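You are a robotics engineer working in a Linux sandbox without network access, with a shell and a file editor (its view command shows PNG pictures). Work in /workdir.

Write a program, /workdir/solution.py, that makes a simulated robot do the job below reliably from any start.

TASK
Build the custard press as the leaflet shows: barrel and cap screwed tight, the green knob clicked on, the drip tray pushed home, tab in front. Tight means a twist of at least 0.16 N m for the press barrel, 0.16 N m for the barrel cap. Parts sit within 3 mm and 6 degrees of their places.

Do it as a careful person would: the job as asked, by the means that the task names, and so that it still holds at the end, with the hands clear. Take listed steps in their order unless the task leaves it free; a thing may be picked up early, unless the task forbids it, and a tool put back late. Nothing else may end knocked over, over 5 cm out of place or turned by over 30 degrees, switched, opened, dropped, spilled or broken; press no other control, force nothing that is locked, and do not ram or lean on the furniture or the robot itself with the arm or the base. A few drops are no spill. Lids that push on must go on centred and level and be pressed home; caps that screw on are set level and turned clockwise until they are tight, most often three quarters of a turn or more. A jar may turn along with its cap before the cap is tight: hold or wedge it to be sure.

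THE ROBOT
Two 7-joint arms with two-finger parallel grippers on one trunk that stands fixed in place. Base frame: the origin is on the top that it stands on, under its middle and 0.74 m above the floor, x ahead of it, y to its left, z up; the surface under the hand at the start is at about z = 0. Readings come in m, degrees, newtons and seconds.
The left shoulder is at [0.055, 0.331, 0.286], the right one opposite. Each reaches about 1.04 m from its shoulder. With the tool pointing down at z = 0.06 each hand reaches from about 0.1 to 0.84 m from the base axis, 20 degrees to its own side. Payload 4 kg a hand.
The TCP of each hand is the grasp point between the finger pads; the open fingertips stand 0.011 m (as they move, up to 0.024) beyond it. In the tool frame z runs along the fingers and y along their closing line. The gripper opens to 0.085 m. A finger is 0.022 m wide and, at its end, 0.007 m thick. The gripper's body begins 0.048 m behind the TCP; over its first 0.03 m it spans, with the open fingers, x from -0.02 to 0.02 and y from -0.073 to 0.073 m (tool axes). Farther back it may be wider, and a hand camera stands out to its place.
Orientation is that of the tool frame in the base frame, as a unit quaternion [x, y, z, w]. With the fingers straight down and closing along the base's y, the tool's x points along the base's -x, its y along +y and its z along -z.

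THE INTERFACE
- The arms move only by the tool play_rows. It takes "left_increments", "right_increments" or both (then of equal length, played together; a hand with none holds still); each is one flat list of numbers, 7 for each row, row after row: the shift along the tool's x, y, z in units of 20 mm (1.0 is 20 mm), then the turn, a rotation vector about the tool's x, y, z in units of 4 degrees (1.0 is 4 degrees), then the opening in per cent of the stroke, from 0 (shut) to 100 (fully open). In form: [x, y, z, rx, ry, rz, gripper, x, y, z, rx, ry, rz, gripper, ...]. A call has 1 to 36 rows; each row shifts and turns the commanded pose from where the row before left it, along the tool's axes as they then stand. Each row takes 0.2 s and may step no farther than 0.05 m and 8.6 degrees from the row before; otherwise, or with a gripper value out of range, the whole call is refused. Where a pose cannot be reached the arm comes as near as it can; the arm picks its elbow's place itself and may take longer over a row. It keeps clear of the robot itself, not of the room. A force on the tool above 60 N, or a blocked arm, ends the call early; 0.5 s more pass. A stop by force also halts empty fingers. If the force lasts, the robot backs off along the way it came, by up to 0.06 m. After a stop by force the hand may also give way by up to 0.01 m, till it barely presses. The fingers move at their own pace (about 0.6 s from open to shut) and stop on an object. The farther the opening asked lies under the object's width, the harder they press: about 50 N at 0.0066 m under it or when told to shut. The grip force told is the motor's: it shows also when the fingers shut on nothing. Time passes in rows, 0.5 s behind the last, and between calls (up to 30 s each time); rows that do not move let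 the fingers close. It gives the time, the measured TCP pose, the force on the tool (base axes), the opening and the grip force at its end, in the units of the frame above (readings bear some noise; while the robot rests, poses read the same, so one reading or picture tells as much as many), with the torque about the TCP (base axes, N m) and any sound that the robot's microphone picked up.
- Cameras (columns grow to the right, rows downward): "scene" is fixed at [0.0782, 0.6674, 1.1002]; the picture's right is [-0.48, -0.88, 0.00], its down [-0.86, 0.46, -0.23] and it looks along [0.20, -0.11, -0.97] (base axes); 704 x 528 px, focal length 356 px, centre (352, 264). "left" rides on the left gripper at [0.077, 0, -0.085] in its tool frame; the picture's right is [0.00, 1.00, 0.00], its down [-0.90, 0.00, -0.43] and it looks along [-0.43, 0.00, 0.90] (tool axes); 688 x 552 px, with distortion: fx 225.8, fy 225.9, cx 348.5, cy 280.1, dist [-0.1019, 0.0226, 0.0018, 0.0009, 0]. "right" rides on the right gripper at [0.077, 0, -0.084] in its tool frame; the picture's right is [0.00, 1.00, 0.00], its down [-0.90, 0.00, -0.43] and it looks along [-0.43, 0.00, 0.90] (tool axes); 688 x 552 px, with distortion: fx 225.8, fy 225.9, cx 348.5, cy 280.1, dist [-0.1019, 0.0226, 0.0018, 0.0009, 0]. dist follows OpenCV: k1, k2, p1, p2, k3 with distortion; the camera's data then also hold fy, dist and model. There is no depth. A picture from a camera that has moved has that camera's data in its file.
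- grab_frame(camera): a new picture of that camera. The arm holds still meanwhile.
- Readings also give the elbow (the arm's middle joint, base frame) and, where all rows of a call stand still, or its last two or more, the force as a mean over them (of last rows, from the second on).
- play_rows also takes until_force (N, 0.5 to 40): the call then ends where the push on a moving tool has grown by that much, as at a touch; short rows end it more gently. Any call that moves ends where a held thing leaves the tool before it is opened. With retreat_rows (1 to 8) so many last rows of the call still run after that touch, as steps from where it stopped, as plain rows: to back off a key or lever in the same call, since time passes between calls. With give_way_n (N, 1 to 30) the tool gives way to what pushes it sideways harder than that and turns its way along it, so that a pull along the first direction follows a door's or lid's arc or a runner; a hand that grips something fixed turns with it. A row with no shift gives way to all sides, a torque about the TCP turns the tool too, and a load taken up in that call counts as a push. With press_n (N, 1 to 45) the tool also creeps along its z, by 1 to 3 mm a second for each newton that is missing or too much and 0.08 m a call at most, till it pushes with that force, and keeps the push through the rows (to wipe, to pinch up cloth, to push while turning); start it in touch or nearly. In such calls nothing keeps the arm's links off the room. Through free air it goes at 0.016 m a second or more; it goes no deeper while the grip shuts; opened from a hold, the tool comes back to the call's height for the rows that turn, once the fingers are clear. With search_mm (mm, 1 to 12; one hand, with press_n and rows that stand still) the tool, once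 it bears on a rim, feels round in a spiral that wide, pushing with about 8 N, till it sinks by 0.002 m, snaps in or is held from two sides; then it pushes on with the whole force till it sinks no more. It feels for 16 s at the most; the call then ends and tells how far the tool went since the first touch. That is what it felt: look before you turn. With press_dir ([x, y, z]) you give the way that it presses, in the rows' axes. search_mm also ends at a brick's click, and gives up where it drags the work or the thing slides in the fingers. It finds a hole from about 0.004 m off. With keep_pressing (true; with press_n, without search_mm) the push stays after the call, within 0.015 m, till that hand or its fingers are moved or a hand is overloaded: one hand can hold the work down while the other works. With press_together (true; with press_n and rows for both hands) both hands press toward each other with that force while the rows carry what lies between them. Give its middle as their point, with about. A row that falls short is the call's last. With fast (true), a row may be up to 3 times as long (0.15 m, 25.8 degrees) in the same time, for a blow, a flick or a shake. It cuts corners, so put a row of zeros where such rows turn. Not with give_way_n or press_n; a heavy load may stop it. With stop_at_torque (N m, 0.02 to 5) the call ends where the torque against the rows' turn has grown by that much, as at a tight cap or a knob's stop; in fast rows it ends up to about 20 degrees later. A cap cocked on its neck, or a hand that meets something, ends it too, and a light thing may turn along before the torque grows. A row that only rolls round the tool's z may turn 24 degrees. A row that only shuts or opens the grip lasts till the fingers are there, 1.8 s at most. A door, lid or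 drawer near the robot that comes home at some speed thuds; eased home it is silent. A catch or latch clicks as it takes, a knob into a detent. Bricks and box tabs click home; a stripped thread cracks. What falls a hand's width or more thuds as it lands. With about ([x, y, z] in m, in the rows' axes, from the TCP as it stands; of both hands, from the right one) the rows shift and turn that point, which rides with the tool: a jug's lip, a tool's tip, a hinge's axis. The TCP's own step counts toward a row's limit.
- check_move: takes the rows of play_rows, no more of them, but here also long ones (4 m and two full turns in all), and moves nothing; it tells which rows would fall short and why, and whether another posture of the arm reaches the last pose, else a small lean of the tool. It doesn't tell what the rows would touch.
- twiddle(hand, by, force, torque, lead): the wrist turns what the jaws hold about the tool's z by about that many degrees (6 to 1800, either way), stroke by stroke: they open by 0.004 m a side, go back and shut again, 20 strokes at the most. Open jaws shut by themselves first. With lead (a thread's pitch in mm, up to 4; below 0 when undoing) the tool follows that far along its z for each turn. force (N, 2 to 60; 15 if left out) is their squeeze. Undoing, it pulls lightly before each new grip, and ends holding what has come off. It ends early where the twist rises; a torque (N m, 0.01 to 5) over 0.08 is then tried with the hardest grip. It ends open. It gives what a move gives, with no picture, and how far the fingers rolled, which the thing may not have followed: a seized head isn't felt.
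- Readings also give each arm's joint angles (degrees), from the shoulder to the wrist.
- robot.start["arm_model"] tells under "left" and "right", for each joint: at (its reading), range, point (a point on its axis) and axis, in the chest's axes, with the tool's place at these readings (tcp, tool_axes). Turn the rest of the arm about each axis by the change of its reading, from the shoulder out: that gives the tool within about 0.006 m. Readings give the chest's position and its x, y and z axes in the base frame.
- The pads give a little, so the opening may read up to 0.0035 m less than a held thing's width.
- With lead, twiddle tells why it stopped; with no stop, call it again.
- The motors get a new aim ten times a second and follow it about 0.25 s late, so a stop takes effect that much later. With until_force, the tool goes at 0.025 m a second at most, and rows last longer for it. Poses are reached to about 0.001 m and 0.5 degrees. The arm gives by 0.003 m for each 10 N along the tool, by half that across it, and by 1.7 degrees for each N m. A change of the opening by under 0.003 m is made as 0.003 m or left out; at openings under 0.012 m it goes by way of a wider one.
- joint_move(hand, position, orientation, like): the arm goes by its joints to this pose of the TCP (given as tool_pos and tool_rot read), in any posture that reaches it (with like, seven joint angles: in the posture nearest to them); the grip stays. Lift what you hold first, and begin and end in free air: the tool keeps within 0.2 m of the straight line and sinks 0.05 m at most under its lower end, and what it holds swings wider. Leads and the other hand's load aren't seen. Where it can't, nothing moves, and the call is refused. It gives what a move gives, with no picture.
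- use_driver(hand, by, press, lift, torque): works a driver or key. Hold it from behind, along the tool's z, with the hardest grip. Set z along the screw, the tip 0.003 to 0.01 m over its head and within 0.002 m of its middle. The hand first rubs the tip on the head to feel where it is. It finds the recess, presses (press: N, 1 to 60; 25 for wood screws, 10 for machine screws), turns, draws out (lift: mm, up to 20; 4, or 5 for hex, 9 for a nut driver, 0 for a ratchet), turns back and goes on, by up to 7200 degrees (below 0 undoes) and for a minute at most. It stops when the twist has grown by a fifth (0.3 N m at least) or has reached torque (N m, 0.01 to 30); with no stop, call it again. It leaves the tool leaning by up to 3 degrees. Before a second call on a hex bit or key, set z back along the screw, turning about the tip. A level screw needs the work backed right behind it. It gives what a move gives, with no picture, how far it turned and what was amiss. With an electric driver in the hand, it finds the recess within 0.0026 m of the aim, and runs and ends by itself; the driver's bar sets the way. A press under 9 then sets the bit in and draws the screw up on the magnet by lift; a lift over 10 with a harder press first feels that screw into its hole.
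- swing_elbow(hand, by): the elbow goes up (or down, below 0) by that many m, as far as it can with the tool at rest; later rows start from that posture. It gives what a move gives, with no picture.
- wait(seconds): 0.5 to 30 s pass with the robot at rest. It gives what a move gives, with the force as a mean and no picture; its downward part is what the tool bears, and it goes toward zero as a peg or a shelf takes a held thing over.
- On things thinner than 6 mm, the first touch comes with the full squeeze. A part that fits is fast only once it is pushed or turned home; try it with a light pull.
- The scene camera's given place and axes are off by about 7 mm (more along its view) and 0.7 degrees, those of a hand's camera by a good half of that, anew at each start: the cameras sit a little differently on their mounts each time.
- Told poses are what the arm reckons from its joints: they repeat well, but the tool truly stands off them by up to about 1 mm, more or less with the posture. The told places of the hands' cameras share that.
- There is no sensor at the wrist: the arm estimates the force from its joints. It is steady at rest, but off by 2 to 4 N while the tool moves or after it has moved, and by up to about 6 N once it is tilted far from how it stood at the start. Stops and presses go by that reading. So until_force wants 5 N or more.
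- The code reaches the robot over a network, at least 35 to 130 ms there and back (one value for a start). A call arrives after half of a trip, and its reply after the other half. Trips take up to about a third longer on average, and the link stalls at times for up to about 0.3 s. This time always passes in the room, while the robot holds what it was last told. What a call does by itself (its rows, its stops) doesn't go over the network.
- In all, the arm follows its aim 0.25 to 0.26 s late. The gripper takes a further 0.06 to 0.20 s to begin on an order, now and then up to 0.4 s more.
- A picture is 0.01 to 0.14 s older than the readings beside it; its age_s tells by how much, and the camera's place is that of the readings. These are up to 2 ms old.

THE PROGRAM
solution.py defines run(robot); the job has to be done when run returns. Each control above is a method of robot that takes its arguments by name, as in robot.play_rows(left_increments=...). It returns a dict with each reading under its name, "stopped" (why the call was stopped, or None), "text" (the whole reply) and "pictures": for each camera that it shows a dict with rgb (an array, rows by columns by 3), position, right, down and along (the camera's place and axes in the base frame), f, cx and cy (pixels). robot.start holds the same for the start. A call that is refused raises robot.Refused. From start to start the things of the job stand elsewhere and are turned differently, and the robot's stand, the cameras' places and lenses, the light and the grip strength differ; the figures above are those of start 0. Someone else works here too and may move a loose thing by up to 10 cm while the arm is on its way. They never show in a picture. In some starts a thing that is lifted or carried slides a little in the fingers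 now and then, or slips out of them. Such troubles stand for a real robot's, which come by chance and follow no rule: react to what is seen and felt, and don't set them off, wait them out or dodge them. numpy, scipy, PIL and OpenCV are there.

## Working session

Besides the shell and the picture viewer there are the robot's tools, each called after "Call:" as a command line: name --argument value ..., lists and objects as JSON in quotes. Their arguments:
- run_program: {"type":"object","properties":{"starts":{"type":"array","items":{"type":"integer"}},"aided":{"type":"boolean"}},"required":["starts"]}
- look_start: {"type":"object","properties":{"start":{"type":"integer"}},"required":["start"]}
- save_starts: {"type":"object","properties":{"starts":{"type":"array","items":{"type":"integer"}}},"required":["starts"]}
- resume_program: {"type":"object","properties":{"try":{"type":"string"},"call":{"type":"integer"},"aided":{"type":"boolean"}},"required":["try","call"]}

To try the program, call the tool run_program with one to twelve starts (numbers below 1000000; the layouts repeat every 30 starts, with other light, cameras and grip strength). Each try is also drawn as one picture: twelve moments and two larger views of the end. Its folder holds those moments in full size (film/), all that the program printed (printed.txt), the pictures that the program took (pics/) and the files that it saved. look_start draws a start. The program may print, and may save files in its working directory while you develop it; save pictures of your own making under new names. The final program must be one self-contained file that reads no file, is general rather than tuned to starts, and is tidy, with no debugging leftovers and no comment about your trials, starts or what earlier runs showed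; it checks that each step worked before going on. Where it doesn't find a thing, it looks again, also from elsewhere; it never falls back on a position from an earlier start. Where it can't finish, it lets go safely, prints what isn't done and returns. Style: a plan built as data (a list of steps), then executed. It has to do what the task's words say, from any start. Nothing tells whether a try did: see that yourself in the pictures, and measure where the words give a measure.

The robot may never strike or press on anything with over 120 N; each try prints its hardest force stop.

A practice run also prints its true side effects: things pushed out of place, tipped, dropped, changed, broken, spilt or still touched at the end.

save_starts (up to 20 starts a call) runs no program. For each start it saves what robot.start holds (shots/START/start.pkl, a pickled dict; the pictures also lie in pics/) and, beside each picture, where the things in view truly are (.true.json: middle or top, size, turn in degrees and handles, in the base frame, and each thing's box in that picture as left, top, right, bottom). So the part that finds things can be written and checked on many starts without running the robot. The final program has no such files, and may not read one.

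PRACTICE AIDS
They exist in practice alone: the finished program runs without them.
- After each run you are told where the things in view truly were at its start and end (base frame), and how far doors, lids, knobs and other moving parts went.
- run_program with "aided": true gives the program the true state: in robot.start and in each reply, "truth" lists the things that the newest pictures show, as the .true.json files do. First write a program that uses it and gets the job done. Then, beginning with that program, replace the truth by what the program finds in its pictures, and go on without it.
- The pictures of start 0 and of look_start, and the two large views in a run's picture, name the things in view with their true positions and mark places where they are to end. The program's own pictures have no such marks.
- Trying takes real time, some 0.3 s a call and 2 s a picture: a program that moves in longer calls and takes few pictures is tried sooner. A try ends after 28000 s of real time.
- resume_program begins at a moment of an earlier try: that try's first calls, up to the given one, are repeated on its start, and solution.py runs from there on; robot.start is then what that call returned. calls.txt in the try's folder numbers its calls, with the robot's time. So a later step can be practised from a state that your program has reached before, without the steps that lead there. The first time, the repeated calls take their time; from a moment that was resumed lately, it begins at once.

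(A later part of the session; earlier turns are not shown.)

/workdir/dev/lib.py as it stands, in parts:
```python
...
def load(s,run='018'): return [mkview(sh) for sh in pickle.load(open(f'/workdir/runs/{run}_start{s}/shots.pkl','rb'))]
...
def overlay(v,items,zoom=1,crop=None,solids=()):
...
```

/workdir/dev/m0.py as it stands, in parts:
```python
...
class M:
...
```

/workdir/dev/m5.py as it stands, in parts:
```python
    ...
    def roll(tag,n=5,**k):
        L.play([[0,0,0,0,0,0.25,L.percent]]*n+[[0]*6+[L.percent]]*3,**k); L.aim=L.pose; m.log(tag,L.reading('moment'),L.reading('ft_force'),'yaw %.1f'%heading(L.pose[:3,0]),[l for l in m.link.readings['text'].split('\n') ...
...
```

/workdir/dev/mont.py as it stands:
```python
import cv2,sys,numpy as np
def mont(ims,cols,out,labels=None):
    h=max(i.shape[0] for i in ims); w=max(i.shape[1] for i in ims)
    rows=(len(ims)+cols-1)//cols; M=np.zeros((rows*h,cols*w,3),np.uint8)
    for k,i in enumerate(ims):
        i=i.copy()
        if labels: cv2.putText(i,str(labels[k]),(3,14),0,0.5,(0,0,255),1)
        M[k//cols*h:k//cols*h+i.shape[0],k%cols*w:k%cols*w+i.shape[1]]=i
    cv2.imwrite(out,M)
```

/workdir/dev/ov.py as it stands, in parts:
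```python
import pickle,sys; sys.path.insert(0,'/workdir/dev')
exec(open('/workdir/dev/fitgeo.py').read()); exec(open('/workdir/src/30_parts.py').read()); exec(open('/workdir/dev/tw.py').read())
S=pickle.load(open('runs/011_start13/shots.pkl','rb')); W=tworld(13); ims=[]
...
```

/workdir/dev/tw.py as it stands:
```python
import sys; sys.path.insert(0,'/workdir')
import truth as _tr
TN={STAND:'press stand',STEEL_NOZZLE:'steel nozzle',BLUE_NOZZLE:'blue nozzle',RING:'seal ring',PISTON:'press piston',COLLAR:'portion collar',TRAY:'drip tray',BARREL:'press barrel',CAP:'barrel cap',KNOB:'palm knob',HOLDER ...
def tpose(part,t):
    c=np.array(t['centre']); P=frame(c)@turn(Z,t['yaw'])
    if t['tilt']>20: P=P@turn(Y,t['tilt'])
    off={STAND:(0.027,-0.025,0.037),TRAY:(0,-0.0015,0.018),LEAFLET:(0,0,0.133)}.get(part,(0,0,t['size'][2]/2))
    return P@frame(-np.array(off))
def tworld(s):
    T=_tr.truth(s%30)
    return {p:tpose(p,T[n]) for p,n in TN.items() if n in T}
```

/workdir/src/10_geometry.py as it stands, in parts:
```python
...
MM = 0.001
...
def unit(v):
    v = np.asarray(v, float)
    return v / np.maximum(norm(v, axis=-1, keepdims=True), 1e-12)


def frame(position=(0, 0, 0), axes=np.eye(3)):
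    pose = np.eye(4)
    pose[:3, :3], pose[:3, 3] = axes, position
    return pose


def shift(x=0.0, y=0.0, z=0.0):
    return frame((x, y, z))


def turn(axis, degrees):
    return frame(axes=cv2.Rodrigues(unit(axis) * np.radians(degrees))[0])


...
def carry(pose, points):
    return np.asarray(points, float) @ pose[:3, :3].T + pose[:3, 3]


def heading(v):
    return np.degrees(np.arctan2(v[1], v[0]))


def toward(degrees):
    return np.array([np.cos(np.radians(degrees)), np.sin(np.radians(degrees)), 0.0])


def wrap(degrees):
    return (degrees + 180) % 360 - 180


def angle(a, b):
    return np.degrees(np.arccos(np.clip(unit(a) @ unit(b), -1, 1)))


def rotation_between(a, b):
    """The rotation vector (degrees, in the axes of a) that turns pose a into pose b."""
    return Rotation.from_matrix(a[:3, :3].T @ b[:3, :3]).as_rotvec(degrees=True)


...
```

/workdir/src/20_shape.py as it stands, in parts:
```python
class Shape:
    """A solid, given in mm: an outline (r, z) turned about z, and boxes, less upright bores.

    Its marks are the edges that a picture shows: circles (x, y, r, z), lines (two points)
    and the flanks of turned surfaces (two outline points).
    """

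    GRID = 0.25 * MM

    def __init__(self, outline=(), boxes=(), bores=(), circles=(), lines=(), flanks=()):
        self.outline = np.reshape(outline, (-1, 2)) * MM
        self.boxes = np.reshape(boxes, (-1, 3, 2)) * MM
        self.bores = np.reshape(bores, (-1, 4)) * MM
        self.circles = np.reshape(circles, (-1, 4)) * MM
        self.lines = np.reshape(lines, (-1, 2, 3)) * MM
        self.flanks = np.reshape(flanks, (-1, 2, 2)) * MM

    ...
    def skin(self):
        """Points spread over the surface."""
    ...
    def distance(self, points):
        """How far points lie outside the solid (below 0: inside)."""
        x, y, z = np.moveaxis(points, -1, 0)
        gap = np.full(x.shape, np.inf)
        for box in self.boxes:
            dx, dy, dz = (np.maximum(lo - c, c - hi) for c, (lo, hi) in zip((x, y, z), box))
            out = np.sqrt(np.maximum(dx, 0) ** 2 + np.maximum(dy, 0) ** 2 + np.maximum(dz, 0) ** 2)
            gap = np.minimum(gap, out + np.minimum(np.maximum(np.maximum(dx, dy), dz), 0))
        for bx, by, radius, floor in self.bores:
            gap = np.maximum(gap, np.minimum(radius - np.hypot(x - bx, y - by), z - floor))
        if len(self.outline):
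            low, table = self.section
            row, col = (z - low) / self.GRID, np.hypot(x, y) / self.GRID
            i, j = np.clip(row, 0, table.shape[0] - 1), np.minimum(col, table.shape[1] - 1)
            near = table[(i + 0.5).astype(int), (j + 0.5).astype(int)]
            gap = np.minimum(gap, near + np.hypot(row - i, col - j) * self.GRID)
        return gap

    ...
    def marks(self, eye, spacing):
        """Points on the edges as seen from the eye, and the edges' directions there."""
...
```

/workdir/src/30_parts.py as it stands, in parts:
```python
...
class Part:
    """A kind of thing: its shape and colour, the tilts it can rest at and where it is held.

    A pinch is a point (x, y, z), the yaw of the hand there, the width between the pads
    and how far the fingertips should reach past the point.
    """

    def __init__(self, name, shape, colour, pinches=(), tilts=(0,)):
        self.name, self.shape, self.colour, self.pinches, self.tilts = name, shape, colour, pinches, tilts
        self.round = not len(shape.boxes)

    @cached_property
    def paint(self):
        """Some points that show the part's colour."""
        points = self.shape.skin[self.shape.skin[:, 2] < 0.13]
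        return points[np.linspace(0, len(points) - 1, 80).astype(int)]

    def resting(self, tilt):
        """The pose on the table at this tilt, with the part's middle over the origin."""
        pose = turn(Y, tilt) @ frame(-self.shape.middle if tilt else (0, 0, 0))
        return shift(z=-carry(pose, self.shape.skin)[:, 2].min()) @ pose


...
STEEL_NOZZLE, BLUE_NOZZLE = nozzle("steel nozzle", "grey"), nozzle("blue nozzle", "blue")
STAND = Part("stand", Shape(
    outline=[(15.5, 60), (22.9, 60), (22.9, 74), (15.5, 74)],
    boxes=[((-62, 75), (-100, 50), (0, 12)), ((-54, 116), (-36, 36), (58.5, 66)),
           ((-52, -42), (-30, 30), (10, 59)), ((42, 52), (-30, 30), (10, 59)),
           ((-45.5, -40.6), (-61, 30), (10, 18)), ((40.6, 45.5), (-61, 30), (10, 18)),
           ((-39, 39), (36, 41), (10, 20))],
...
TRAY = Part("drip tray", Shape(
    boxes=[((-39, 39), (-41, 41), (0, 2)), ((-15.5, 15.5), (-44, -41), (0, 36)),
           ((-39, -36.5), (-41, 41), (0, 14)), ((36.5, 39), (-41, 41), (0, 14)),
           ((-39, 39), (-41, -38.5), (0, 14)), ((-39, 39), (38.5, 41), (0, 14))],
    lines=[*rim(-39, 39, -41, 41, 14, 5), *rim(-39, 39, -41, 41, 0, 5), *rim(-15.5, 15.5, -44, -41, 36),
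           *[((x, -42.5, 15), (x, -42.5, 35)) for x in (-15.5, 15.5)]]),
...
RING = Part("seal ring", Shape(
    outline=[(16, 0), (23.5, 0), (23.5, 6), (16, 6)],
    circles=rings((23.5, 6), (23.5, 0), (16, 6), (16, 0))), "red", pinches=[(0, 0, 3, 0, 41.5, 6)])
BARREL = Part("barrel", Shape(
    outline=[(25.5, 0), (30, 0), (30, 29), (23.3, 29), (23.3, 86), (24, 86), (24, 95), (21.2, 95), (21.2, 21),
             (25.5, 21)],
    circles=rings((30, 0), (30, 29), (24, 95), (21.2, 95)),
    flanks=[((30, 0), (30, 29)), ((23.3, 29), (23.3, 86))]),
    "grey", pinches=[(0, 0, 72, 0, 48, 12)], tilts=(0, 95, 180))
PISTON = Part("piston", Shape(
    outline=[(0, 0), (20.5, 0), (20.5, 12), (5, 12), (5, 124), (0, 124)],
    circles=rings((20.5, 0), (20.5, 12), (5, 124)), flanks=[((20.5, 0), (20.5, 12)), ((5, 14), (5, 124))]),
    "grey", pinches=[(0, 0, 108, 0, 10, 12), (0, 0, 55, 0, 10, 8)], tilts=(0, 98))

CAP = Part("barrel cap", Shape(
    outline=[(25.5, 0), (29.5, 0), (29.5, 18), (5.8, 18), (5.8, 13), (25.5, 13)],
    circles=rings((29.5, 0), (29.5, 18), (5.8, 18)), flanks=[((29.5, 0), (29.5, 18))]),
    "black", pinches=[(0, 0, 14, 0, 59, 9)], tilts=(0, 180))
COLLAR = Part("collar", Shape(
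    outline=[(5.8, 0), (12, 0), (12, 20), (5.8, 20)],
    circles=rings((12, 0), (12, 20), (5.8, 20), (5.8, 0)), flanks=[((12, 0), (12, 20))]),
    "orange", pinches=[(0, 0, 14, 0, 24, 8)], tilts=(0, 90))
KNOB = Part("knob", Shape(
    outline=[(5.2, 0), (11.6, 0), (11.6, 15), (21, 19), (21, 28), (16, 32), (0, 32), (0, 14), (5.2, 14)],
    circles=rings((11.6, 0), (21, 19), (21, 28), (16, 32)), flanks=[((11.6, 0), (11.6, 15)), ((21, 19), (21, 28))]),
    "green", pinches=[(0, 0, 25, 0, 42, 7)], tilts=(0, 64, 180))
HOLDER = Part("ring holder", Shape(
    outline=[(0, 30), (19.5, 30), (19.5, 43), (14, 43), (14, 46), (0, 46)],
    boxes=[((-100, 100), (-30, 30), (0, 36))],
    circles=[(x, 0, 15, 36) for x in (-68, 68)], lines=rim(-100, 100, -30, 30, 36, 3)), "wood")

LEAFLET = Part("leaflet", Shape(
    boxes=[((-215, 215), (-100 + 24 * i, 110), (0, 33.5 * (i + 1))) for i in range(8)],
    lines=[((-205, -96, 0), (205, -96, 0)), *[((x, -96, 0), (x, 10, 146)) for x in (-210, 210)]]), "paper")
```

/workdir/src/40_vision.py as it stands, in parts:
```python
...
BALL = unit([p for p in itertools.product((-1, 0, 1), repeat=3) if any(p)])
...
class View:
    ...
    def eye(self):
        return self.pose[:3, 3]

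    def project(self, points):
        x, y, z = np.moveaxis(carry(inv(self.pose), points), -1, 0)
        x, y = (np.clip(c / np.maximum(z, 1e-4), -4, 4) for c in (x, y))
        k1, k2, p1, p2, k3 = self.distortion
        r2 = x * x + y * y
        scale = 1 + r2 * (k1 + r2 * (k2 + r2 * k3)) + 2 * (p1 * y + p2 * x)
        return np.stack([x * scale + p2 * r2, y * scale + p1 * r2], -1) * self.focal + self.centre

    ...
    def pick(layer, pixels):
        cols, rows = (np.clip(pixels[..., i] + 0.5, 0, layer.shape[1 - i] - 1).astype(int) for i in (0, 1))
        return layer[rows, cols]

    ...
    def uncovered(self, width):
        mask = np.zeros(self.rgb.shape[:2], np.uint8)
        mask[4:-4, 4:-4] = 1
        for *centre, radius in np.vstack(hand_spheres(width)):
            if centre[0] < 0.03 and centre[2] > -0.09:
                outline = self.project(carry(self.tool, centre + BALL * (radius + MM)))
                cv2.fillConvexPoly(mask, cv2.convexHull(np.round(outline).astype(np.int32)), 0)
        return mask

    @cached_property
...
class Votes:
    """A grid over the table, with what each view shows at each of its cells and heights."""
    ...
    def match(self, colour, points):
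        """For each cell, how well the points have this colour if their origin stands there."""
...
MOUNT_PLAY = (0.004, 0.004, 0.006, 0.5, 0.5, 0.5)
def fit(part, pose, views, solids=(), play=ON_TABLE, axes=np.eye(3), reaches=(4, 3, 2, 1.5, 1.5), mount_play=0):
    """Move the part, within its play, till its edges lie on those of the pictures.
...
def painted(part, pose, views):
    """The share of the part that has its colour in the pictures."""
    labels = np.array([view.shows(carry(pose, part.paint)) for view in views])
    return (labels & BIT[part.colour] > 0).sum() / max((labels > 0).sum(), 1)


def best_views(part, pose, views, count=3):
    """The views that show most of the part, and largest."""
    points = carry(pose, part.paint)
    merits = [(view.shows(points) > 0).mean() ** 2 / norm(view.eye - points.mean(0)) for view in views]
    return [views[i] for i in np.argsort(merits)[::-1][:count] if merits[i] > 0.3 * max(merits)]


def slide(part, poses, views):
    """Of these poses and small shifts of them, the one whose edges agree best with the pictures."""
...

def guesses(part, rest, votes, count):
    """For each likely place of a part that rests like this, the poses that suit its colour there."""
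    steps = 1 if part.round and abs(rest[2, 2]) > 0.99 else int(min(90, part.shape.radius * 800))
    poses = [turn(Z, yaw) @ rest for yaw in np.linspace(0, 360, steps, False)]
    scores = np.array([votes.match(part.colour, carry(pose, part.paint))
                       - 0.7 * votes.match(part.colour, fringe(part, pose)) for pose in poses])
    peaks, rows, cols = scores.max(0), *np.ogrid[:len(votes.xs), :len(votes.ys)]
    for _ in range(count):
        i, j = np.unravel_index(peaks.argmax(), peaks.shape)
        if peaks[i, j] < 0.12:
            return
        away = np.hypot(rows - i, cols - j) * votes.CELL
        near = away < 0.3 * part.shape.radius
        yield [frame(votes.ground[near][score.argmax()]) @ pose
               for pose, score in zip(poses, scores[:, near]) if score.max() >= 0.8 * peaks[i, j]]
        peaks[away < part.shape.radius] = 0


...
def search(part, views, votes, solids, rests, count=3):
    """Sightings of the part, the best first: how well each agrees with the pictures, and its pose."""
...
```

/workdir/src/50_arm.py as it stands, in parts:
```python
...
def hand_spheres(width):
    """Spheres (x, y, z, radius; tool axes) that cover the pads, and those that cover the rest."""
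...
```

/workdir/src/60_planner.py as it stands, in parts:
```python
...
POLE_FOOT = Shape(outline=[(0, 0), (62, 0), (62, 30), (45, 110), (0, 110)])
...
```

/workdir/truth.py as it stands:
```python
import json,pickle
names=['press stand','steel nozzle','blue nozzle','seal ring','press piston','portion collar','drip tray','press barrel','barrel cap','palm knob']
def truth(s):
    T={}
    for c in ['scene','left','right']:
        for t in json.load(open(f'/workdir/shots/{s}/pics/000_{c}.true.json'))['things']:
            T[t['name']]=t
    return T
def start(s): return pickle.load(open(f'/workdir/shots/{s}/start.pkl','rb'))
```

View /workdir/v/a.png

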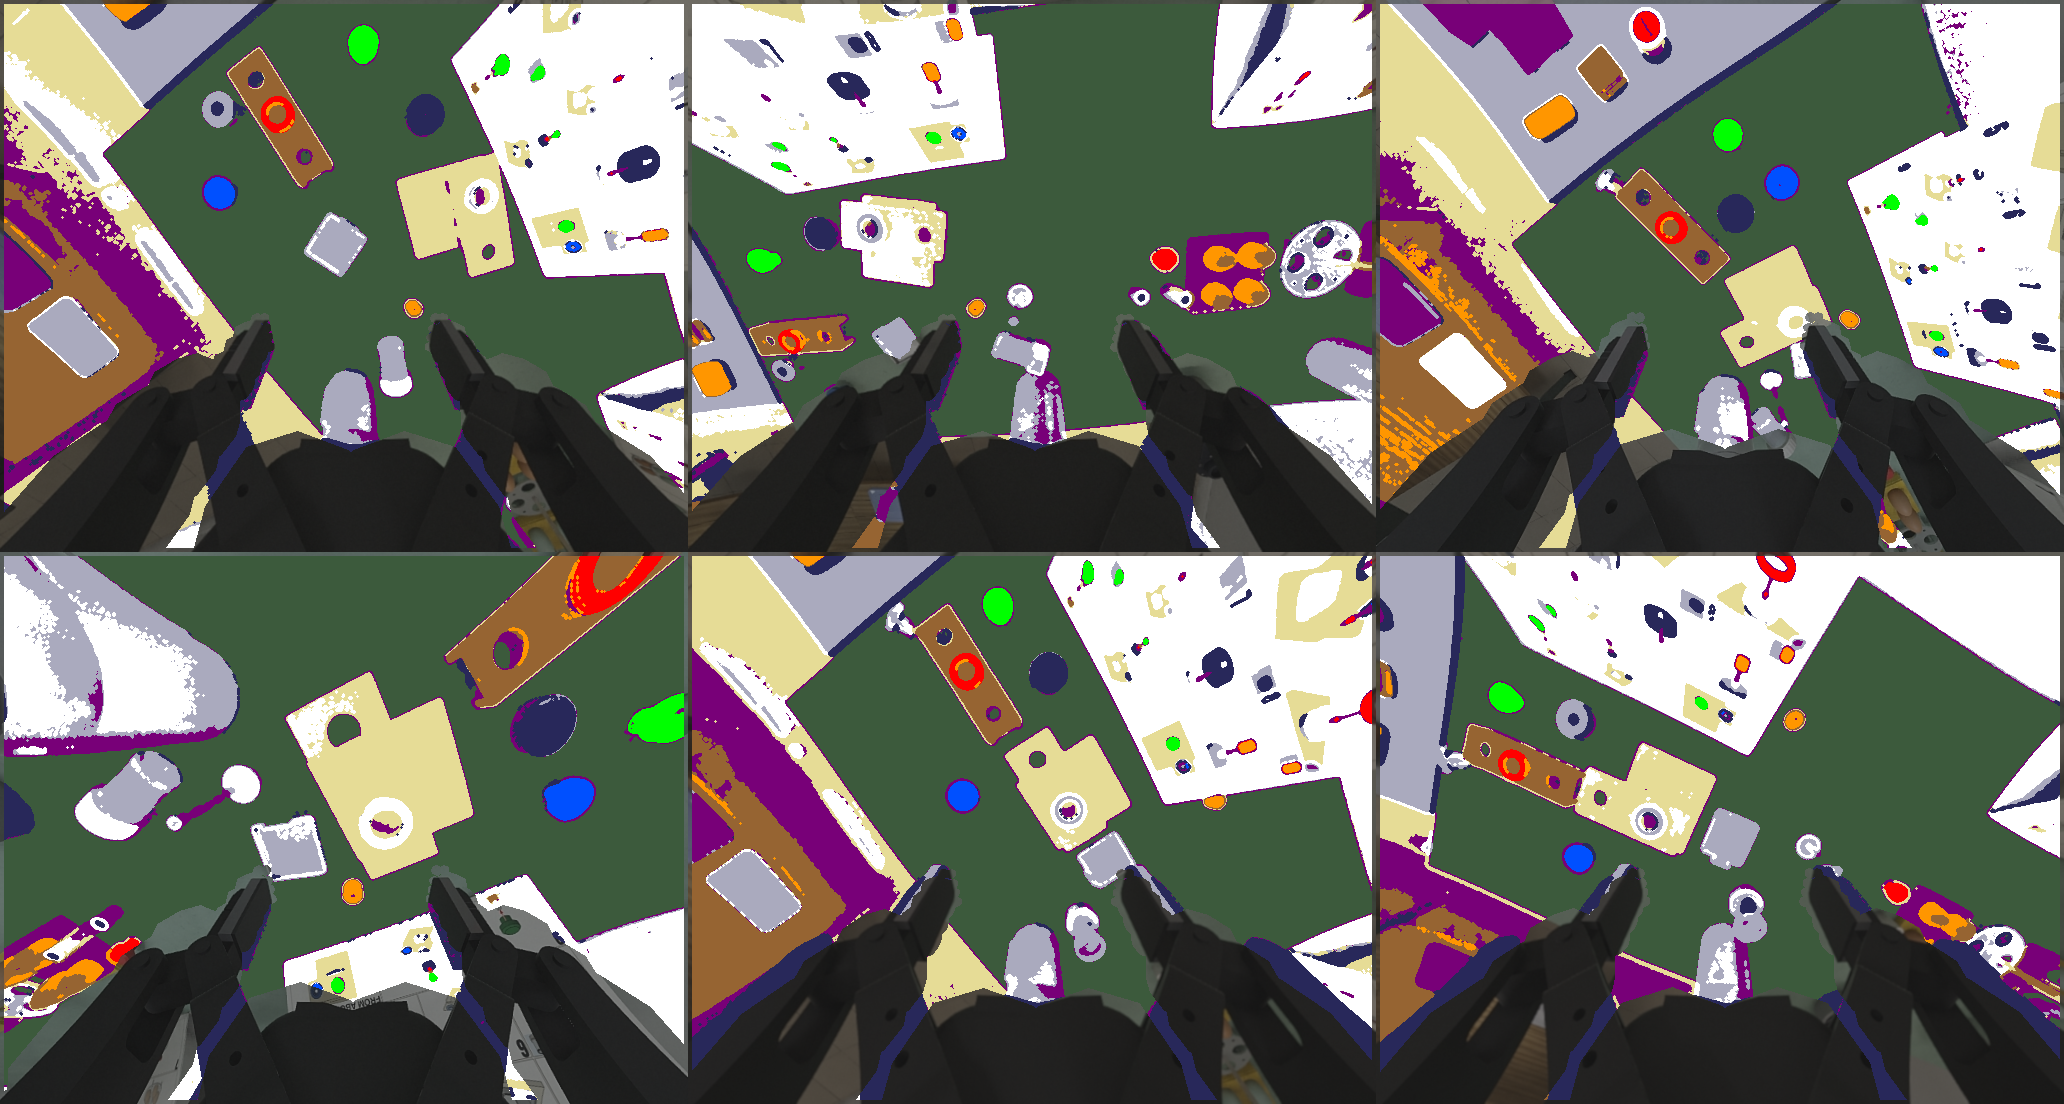

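```bash
cd /workdir && python - <<'E'
p='/workdir/src/40_vision.py'; s=open(p).read()
s=s.replace('''        mask = np.zeros(self.rgb.shape[:2], np.uint8)
        mask[4:-4, 4:-4] = 1
        for *centre, radius in np.vstack(hand_spheres(width)):
            if centre[0] < 0.03 and centre[2] > -0.09:
                outline = self.project(carry(self.tool, centre + BALL * (radius + MM)))
                cv2.fillConvexPoly(mask, cv2.convexHull(np.round(outline).astype(np.int32)), 0)
        return mask
''','''        mask = np.zeros(self.rgb.shape[:2], np.uint8)
        mask[4:-4, 4:-4] = 1
        for *centre, radius in np.vstack(hand_spheres(width)):
            if centre[0] < 0.03 and centre[2] > -0.09:
                outline = self.project(carry(self.tool, centre + BALL * (radius * (1.5 if centre[2] < -0.02 else 1) + 2 * MM)))
                cv2.fillConvexPoly(mask, cv2.convexHull(np.round(outline).astype(np.int32)), 0)
        return mask
''')
open(p,'w').write(s)
E
cat > dev/v1.py <<'E'
exec(open('/workdir/dev/lib.py').read())
ORDER=[STAND,LEAFLET,HOLDER,RING,BLUE_NOZZLE,KNOB,CAP,COLLAR,TRAY,BARREL,PISTON,STEEL_NOZZLE]
def err(p,T,W):
    if p not in W: return 'no truth %s'%T[:3,3]
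    d=(carry(T,p.shape.middle)-carry(W[p],p.shape.middle))*1000
    a=angle(T[:3,2],W[p][:3,2]) if p.round else wrap(heading(T[:3,0])-heading(W[p][:3,0]))
    return 'd %s a %.1f'%(d,a)
for s in [int(a) for a in sys.argv[1:]]:
    V=load(s); W=tworld(s); t0=time.time(); votes=Votes(V[:6],(-0.08,-0.35),(0.8,1.05)); solids=[]
    for p in ORDER:
        t=time.time(); rests=[shift(z=0.043 if p is RING else 0)@p.resting(k) for k in p.tilts]
        S=search(p,V[:6],votes,solids,rests)
        if not S: print(s,p.name,'NONE'); continue
        T=S[0][1]
        if p is STAND:
            T,q=fit(p,T,V,mount_play=MOUNT_PLAY,reaches=(6,4,3,2,1.5,1.5)); M=inv(V[0].told)@V[0].pose; print('  calib %.2f'%q,M[:3,3]*1000,rotation_between(np.eye(4),M))
            votes=Votes(V[:6],(-0.08,-0.35),(0.8,1.05))
        other=[q for q,U in S if norm(carry(U,p.shape.middle)-carry(T,p.shape.middle))>0.03]; same=[q for q,U in S[1:] if norm(carry(U,p.shape.middle)-carry(T,p.shape.middle))<=0.03]
        print(s,'%-13s q %.2f same %.2f other %.2f'%(p.name,S[0][0],max(same+[0]),max(other+[0])),err(p,T,W),'%.1fs'%(time.time()-t)); solids.append((p.shape,T))
    print('total %.0f'%(time.time()-t0))
E
python dev/v1.py 0 > v/1.txt & python dev/v1.py 44 > v/2.txt; wait; cat v/1.txt v/2.txt
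```

```text
  calib 0.75 [-1.02 -1.97  0.44] [-0.69 -0.19  0.04]
0 stand         q 0.57 same 0.00 other 0.07 d [ 0.16 -0.61  0.  ] a -0.5 6.7s
0 leaflet       q 0.00 same 0.00 other 0.00 no truth [0.66 0.54 0.  ] 1.1s
0 ring holder   q 0.60 same 0.00 other 0.23 no truth [0.23 0.81 0.  ] 3.2s
0 seal ring     q 0.70 same 0.00 other 0.14 d [-0.65 -0.24  0.  ] a 0.0 0.2s
0 blue nozzle   q 0.67 same 0.34 other 0.00 d [-0.58 -0.2   0.  ] a 0.0 1.8s
0 knob          q 0.57 same 0.41 other 0.00 d [ 0.04 -0.5   0.  ] a 0.0 1.2s
0 barrel cap    q 0.73 same 0.69 other 0.15 d [-0.32  0.14  0.  ] a 0.0 0.4s
0 collar        q 0.65 same 0.25 other 0.18 d [-0.01  0.03  0.  ] a 0.0 0.7s
0 drip tray     q 0.70 same 0.00 other 0.25 d [-0.81  0.08 -0.  ] a -0.1 1.4s
0 barrel        q 0.21 same 0.15 other 0.13 d [ 384.27 -418.92    0.27] a 22.4 2.0s
0 piston        q 0.25 same 0.00 other 0.15 d [-111.9    -2.33  -48.42] a 98.0 1.7s
0 steel nozzle  q 0.24 same 0.21 other 0.13 d [ 108.37 -543.13    0.  ] a 180.0 0.8s
total 21
  calib 0.77 [-0.42 -3.41  1.78] [0.15 0.11 0.18]
44 stand         q 0.37 same 0.00 other 0.11 d [-0.33 -0.76 -0.  ] a 0.3 8.1s
44 leaflet       q 0.00 same 0.00 other 0.00 no truth [0.6  0.33 0.  ] 1.3s
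44 ring holder   q 0.66 same 0.00 other 0.32 d [ 0.3  -0.82  0.  ] a 179.5 2.2s
44 seal ring     q 0.75 same 0.00 other 0.12 d [-0.32  0.04  0.  ] a 0.0 0.2s
44 blue nozzle   q 0.77 same 0.33 other 0.00 d [ 0.11 -0.39  0.  ] a 0.0 1.6s
44 knob          q 0.59 same 0.58 other 0.00 d [-0.29 -1.19  0.  ] a 0.0 1.1s
44 barrel cap    q 0.84 same 0.79 other 0.18 d [-0.05 -0.62  0.  ] a 0.0 0.3s
44 collar        q 0.23 same 0.00 other 0.23 d [ 0.85 -4.32  2.  ] a 90.0 0.7s
44 drip tray     q 0.22 same 0.00 other 0.18 d [-209.95  553.16    0.  ] a -158.9 1.1s
44 barrel        q 0.24 same 0.00 other 0.19 d [150.   101.66   0.27] a 106.3 1.7s
44 piston        q 0.21 same 0.00 other 0.12 d [125.39  17.09   0.  ] a 0.0 1.2s
44 steel nozzle  q 0.28 same 0.22 other 0.17 d [  41.4  -471.13    0.32] a 37.8 1.9s
total 21
```

```bash
cd /workdir && python - <<'E'
p='/workdir/src/20_shape.py'; s=open(p).read()
s=s.replace('''    """A solid, given in mm: an outline (r, z) turned about z, and boxes, less upright bores.
''','''    """A solid, given in mm: an outline (r, z) turned about z, and boxes.

    Upright bores (x, y, r, floor) and cuts (a point and the outward normal) take away from the boxes.
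''').replace('''
    Its marks are''','''    Its marks are''')
s=s.replace('bores=(), circles','bores=(), cuts=(), circles')
s=s.replace('''        self.circles = np''','''        self.cuts = np.reshape(cuts, (-1, 2, 3)) * MM
        self.circles = np''')
s=s.replace('''        if len(self.outline):
            low, table''','''        for point, normal in self.cuts:
            gap = np.maximum(gap, (points - point) @ unit(normal))
        if len(self.outline):
            low, table''')
open(p,'w').write(s)
p='/workdir/src/30_parts.py'; s=open(p).read()
s=s.replace('''    boxes=[((-215, 215), (-100 + 24 * i, 110), (0, 33.5 * (i + 1))) for i in range(8)],
    lines=[((-205, -96, 0), (205, -96, 0)), *[((x, -96, 0), (x, 10, 146)) for x in (-210, 210)]]), "paper")''','''    boxes=[((-210, 210), (-96, 110), (0, 268))], cuts=[((0, -96, 0), (0, -146, 106))],
    lines=[((-205, -96, 0), (205, -96, 0)), *[((x, -96, 0), (x, 10, 146)) for x in (-210, 210)]]),
    "paper", paint=[(x, -96 + 0.726 * z, z) for x in range(-200, 201, 25) for z in (8, 32, 64)])''')
s=s.replace('''pinches=(), tilts=(0,)):''','''pinches=(), tilts=(0,), paint=()):''')
s=s.replace('''        self.round = not len(shape.boxes)

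    @cached_property
    def paint(self):
        """Some points that show the part's colour."""
        points = self.shape.skin[self.shape.skin[:, 2] < 0.13]
        return points[np.linspace(0, len(points) - 1, 80).astype(int)]
''','''        self.round = not len(shape.boxes)
        self.paint = np.multiply(paint, MM) if paint else np.random.default_rng(0).permutation(shape.skin)[:80]
''')
s=s.replace('''    and how far the fingertips should reach past the point.
''','''    and how far the fingertips should reach past the point. Paint is some points that show its colour.
''')
s=s.replace('''(0, 0, 55, 0, 10, 8)], tilts=(0, 98))''','''(0, 0, 55, 0, 10, 8)], tilts=(0, 98),
    paint=[(0, 0, z) for z in (40, 70, 100, 122)] + [r * toward(a) + 9 * Z for r in (11, 19) for a in range(0, 360, 30)])''')
open(p,'w').write(s)
p='/workdir/src/40_vision.py'; s=open(p).read()
i=s.index('def guesses'); 
s=s[:i]+'''def guesses(part, rest, votes, solids, count):
    """For each likely place of a part that rests like this, the poses that suit its colour there."""
    steps = 1 if part.round and abs(rest[2, 2]) > 0.99 else int(min(90, part.shape.radius * 800))
    poses = [turn(Z, yaw) @ rest for yaw in np.linspace(0, 360, steps, False)]
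    scores = np.array([votes.match(part.colour, carry(pose, part.paint))
                       * (0.25 + votes.match("table", fringe(part, pose))) for pose in poses])
    peaks = scores.max(0)
    for _ in range(4 * count):
        top = peaks.max()
        if top < 0.05 or not count:
            return
        away = norm(votes.ground - votes.ground[peaks == top][0], axis=-1)
        near = away < 0.3 * part.shape.radius
        places = [frame(votes.ground[near][score.argmax()]) @ pose
                  for pose, score in zip(poses, scores[:, near]) if score.max() >= 0.75 * top]
        places = [place for place in places if not collides(part, place, solids)]
        peaks[away < 0.8 * part.shape.radius] = 0
        if places:
            count -= 1
            yield places


def fringe(part, pose):
    """Points on the table a little outside the part's footprint."""
    points = carry(pose, part.shape.skin)
    ways = np.array([toward(a) for a in range(5, 360, 20)])
    corners = (points[(points @ ways.T).argmax(0)] + 0.012 * ways) * [1, 1, 0]
    return np.vstack([corners, (corners + np.roll(corners, 1, 0)) / 2])


def search(part, views, votes, solids, rests, count=4):
    """Sightings of the part, the best first: how well each agrees with the pictures, and its pose."""
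    sightings = []
    for rest in rests:
        for poses in guesses(part, rest, votes, solids, count):
            if chosen := best_views(part, poses[0], views):
                pose, found = fit(part, slide(part, poses, chosen), chosen, solids)
                sightings.append((found * painted(part, pose, chosen) ** 0.5, pose))
    return sorted(sightings, key=lambda sighting: -sighting[0])


def collides(part, pose, solids):
    points = carry(pose, part.paint)
    return any((shape.distance(carry(inv(place), points)) < -2 * MM).mean() > 0.15 for shape, place in solids)
'''
open(p,'w').write(s)
p='/workdir/dev/v1.py'; s=open(p).read()
s=s.replace("solids=[]","solids=[(Shape(outline=[(0,0),(46,0),(46,290),(0,290)]),shift(0.06,y)) for y in (.33,-.33)]+[(POLE_FOOT,np.eye(4))]")
s=s.replace("        other=[","        qt=(lambda c:(lambda U,f:f*painted(p,U,c)**.5)(*fit(p,W[p],c,solids)))(best_views(p,W[p],V[:6])) if p in W and best_views(p,W[p],V[:6]) else -1\n        other=[")
s=s.replace("q %.2f same","q %.2f (true %.2f) same").replace("(p.name,S[0][0],","(p.name,S[0][0],qt,")
open(p,'w').write(s)
E
python dev/v1.py 0 > v/1.txt & python dev/v1.py 44 > v/2.txt; wait; cat v/1.txt v/2.txt
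```

```text
  calib 0.75 [-1.02 -1.97  0.44] [-0.69 -0.19  0.04]
0 stand         q 0.56 (true 0.67) same 0.00 other 0.19 d [ 0.16 -0.61  0.  ] a -0.5 9.6s
0 leaflet       q 0.39 (true -1.00) same 0.00 other 0.37 no truth [0.61 0.05 0.  ] 1.3s
0 ring holder   q 0.61 (true -1.00) same 0.00 other 0.28 no truth [0.23 0.81 0.  ] 2.9s
0 seal ring     q 0.70 (true 0.69) same 0.00 other 0.14 d [-0.61 -0.31  0.  ] a 0.0 0.4s
0 blue nozzle   q 0.67 (true 0.67) same 0.67 other 0.00 d [-0.58 -0.19  0.  ] a 0.0 1.9s
0 knob          q 0.57 (true 0.57) same 0.57 other 0.00 d [ 0.04 -0.49  0.  ] a 0.0 1.4s
0 barrel cap    q 0.74 (true 0.74) same 0.74 other 0.00 d [-0.33  0.14  0.  ] a 0.0 0.6s
0 collar        q 0.64 (true 0.66) same 0.64 other 0.00 d [-0.01  0.07  0.  ] a 0.0 0.6s
0 drip tray     q 0.70 (true 0.70) same 0.00 other 0.41 d [-0.81  0.07 -0.  ] a -0.1 1.4s
0 barrel        q 0.54 (true 0.54) same 0.00 other 0.18 d [-0.05 -1.12  0.27] a 1.4 2.3s
0 piston        q 0.69 (true 0.69) same 0.00 other 0.16 d [-0.29 -0.76  0.  ] a 0.0 1.7s
0 steel nozzle  q 0.23 (true 0.60) same 0.23 other 0.21 d [ 108.8  -543.11   -1.68] a 58.0 2.4s
total 26
  calib 0.77 [-0.41 -3.41  1.78] [0.15 0.11 0.18]
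44 stand         q 0.54 (true 0.66) same 0.00 other 0.16 d [-0.33 -0.76  0.  ] a 0.3 8.8s
44 leaflet       q 0.34 (true -1.00) same 0.00 other 0.30 no truth [0.54 0.25 0.  ] 2.0s
44 ring holder   q 0.70 (true 0.68) same 0.00 other 0.13 d [ 0.3  -0.83  0.  ] a 179.5 3.0s
44 seal ring     q 0.75 (true 0.75) same 0.00 other 0.13 d [-0.32  0.04  0.  ] a 0.0 0.4s
44 blue nozzle   q 0.77 (true 0.77) same 0.77 other 0.00 d [ 0.11 -0.39  0.  ] a 0.0 1.8s
44 knob          q 0.59 (true 0.59) same 0.59 other 0.00 d [-0.3  -1.19  0.  ] a 0.0 1.5s
44 barrel cap    q 0.85 (true 0.83) same 0.85 other 0.00 d [-0.05 -0.62  0.  ] a 0.0 0.5s
44 collar        q 0.65 (true 0.63) same 0.65 other 0.00 d [ 0.2  -0.74  0.  ] a 0.0 0.7s
44 drip tray     q 0.64 (true 0.64) same 0.00 other 0.15 d [0.25 0.23 0.  ] a 0.4 2.0s
44 barrel        q 0.51 (true 0.51) same 0.00 other 0.21 d [ 0.69 -2.13  0.27] a 1.1 2.6s
44 piston        q 0.64 (true 0.64) same 0.00 other 0.20 d [-0.45 -0.97  0.  ] a 0.0 1.7s
44 steel nozzle  q 0.28 (true 0.14) same 0.19 other 0.24 d [  41.33 -470.69    0.32] a 36.8 1.9s
total 27
```

```bash
cd /workdir && cat >> dev/tw.py <<'E'
_EXTRA={0:{LEAFLET:(0.613,0.549,-90)},1:{LEAFLET:(0.579,0.413,-91)},14:{LEAFLET:(0.55,0.362,-94)},25:{LEAFLET:(0.633,0.6,-90)},28:{LEAFLET:(0.512,0.666,-91)},12:{LEAFLET:(0.574,0.598,-90)},21:{STEEL_NOZZLE:(0.063,0.451,0)}}
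_tw=tworld
def tworld(s): return {**{p:shift(x,y)@turn(Z,a) for p,(x,y,a) in _EXTRA.get(s%30,{}).items()},**_tw(s)}
E
python - <<'E'
exec(open('/workdir/dev/lib.py').read())
a=load(0); b=load(44); c=load(35); ims=[]
for V,s in((a,0),(b,44),(c,35)):
    W=tworld(s); print(s,W[LEAFLET][:3,3],heading(W[LEAFLET][:3,0]))
    for i in (1,3): ims.append(overlay(V[i],[(LEAFLET,W[LEAFLET])],2)[:660])
    ch=best_views(LEAFLET,W[LEAFLET],V[:6]); T,q=fit(LEAFLET,W[LEAFLET],ch); print(q,T[:3,3],heading(T[:3,0]),painted(LEAFLET,T,ch))
mont([cv2.resize(i,None,fx=.7,fy=.7,interpolation=cv2.INTER_AREA) for i in ims],2,'/workdir/v/a.png')
E
```

```text
0 [0.61 0.55 0.  ] -90.0
0.475194385350054 [0.62 0.55 0.  ] -89.84824233689152 0.8758169934640523
44 [0.55 0.36 0.  ] -94.0
0.5831800354829437 [0.55 0.37 0.  ] -93.38037913130186 0.8366013071895425
35 [0.63 0.07 0.  ] -131.0
0.5615968322467416 [0.64 0.07 0.  ] -130.9595275003282 0.86
```

View /workdir/v/a.png

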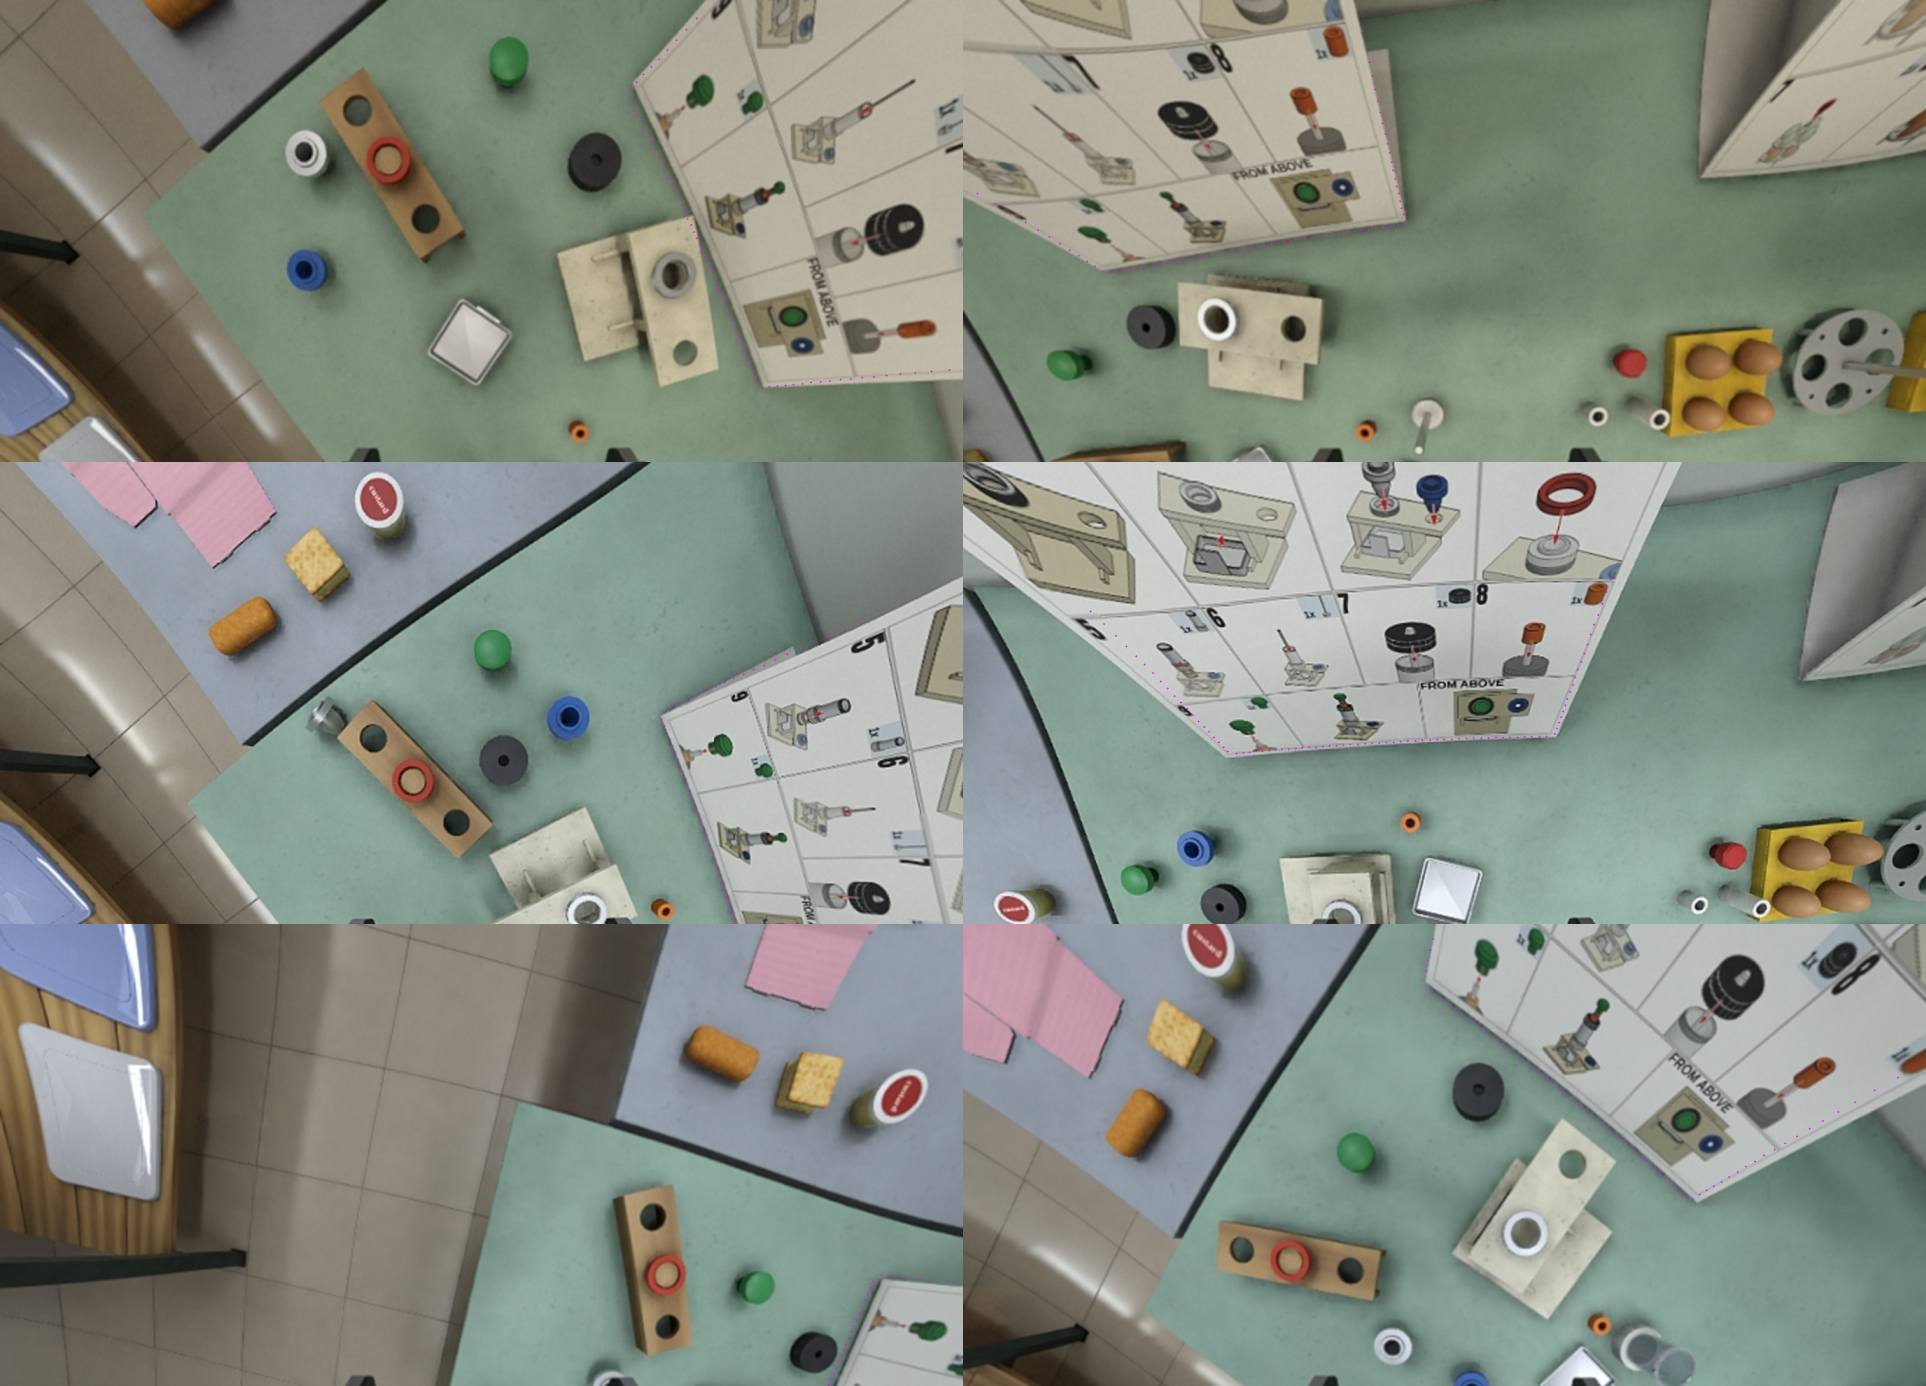

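```bash
cd /workdir && python - <<'E'
exec(open('/workdir/dev/lib.py').read())
print([t['size'] for s in range(6) for n,t in _tr.truth(s).items() if 'leaflet' in n])
D=[]
for s in (0,44,35,7):
    V=load(s); W=tworld(s); fit(STAND,W[STAND],V,mount_play=MOUNT_PLAY,reaches=(6,4,3,2,1.5)); D.append((V,W[LEAFLET]))
res=[]
for w in (208,211,214):
  for y0 in (-96,-92,-88):
    for sl in (0.55,0.6,0.65,0.7):
        sh=Shape(boxes=[((-w,w),(y0,110),(0,268))],cuts=[((0,y0,0),(0,-1,sl))],lines=[((-205,y0,0),(205,y0,0)),*[((x,y0,0),(x,y0+sl*200,200)) for x in (-w,w)]])
        q=0
        for V,T in D:
            for v in V:
                P,px,n,_=v.marks(sh,T)
                if len(P): q+=(v.pick(v.grain,px).astype(float)*np.c_[n[:,0]**2-n[:,1]**2,2*n[:,0]*n[:,1]]).sum()
        res.append((round(q),w,y0,sl))
print(sorted(res)[::-1][:8])
E
```

```text
[[0.42, 0.193, 0.265], [0.42, 0.193, 0.265], [0.42, 0.193, 0.265]]
[(2079, 211, -96, 0.55), (2003, 211, -92, 0.55), (1980, 211, -96, 0.6), (1945, 214, -92, 0.55), (1932, 214, -96, 0.6), (1917, 208, -96, 0.55), (1885, 214, -96, 0.55), (1843, 214, -96, 0.65)]
```

```bash
cd /workdir && python - <<'E'
exec(open('/workdir/dev/lib.py').read())
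D=[]
for s in (0,44,35,7):
    V=load(s); W=tworld(s); fit(STAND,W[STAND],V,mount_play=MOUNT_PLAY,reaches=(6,4,3,2,1.5)); D.append((V,W[LEAFLET]))
res=[]
for w in (209,211,213):
  for y0 in (-96,-94,-92):
    for sl in (0.4,0.44,0.47,0.5,0.53):
        sh=Shape(boxes=[((-w,w),(y0,110),(0,268))],cuts=[((0,y0,0),(0,-1,sl))],lines=[((-205,y0,0),(205,y0,0)),*[((x,y0,0),(x,y0+sl*200,200)) for x in (-w,w)]])
        q=0
        for V,T in D:
            for v in V:
                P,px,n,_=v.marks(sh,T)
                if len(P): q+=(v.pick(v.grain,px).astype(float)*np.c_[n[:,0]**2-n[:,1]**2,2*n[:,0]*n[:,1]]).sum()
        res.append((round(q),w,y0,sl))
print(sorted(res)[::-1][:8])
E
```

```text
[(2162, 211, -94, 0.53), (2096, 209, -94, 0.53), (2076, 213, -94, 0.53), (2061, 211, -94, 0.5), (2045, 209, -94, 0.5), (2038, 211, -96, 0.53), (2035, 211, -92, 0.53), (2018, 209, -96, 0.53)]
```

```bash
cd /workdir && python - <<'E'
p='/workdir/src/30_parts.py'; s=open(p).read()
i=s.index('LEAFLET =')
s=s[:i]+'''LEAFLET = Part("leaflet", Shape(
    boxes=[((-211, 211), (-94, 110), (0, 268))], cuts=[((0, -94, 0), (0, -100, 53))],
    lines=[((-205, -94, 0), (205, -94, 0)), *[((x, -94, 0), (x, -41, 100)) for x in (-211, 211)]]),
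    "paper", paint=[(x, -94 + 0.53 * z, z) for x in range(-200, 201, 25) for z in (8, 32, 64)])
'''
open(p,'w').write(s)
E
python - <<'E'
exec(open('/workdir/dev/lib.py').read())
ims=[]
for s in (0,44,28,57):
    V=load(s); W=tworld(s); fit(STAND,W[STAND],V,mount_play=MOUNT_PLAY,reaches=(6,4,3,2,1.5)); votes=Votes(V[:6],(-0.08,-0.35),(0.8,1.05))
    for p in (LEAFLET,STEEL_NOZZLE):
        T=W[p]; pose=frame(-T[:3,3]*[1,1,0])@T if p is LEAFLET or T[2,2]>.9 else frame(-carry(T,p.shape.middle)*[1,1,0])@T
        a=votes.match(p.colour,carry(pose,p.paint)); b=votes.match('table',fringe(p,pose)); sc=a*(0.25+b)
        im=cv2.applyColorMap(np.clip(sc/sc.max()*255,0,255).astype(np.uint8),cv2.COLORMAP_INFERNO); c=((T@inv(pose))[:2,3]-(-0.08,-0.35))/0.004
        cv2.circle(im,(int(c[1]),int(c[0])),8,(0,255,0)); ims.append(im[::-1,::-1].copy()); print(s,p.name,sc.max(),[m[int(c[0]+.5),int(c[1]+.5)] for m in (a,b,sc)])
    for v in best_views(p,T,V[:6],2): ims.append(overlay(v,[(p,T)],5,12))
mont(ims,4,'/workdir/v/a.png')
E
```

```text
0 leaflet 0.57885015 [np.float32(0.75322646), np.float32(0.4720798), np.float32(0.54388964)]
0 steel nozzle 0.73157966 [np.float32(0.60599136), np.float32(0.41581047), np.float32(0.4034754)]
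44 leaflet 0.6178922 [np.float32(0.7415209), np.float32(0.48371208), np.float32(0.54406285)]
44 steel nozzle 0.6988658 [np.float32(0.36010742), np.float32(0.38248697), np.float32(0.22776324)]
28 leaflet 0.59839886 [np.float32(0.79623115), np.float32(0.46455213), np.float32(0.5689487)]
28 steel nozzle 0.6603935 [np.float32(0.46919936), np.float32(0.470932), np.float32(0.33826083)]
57 leaflet 0.5816968 [np.float32(0.75712913), np.float32(0.48545158), np.float32(0.55683184)]
57 steel nozzle 0.6877247 [np.float32(0.3337326), np.float32(0.5574578), np.float32(0.26947498)]
```

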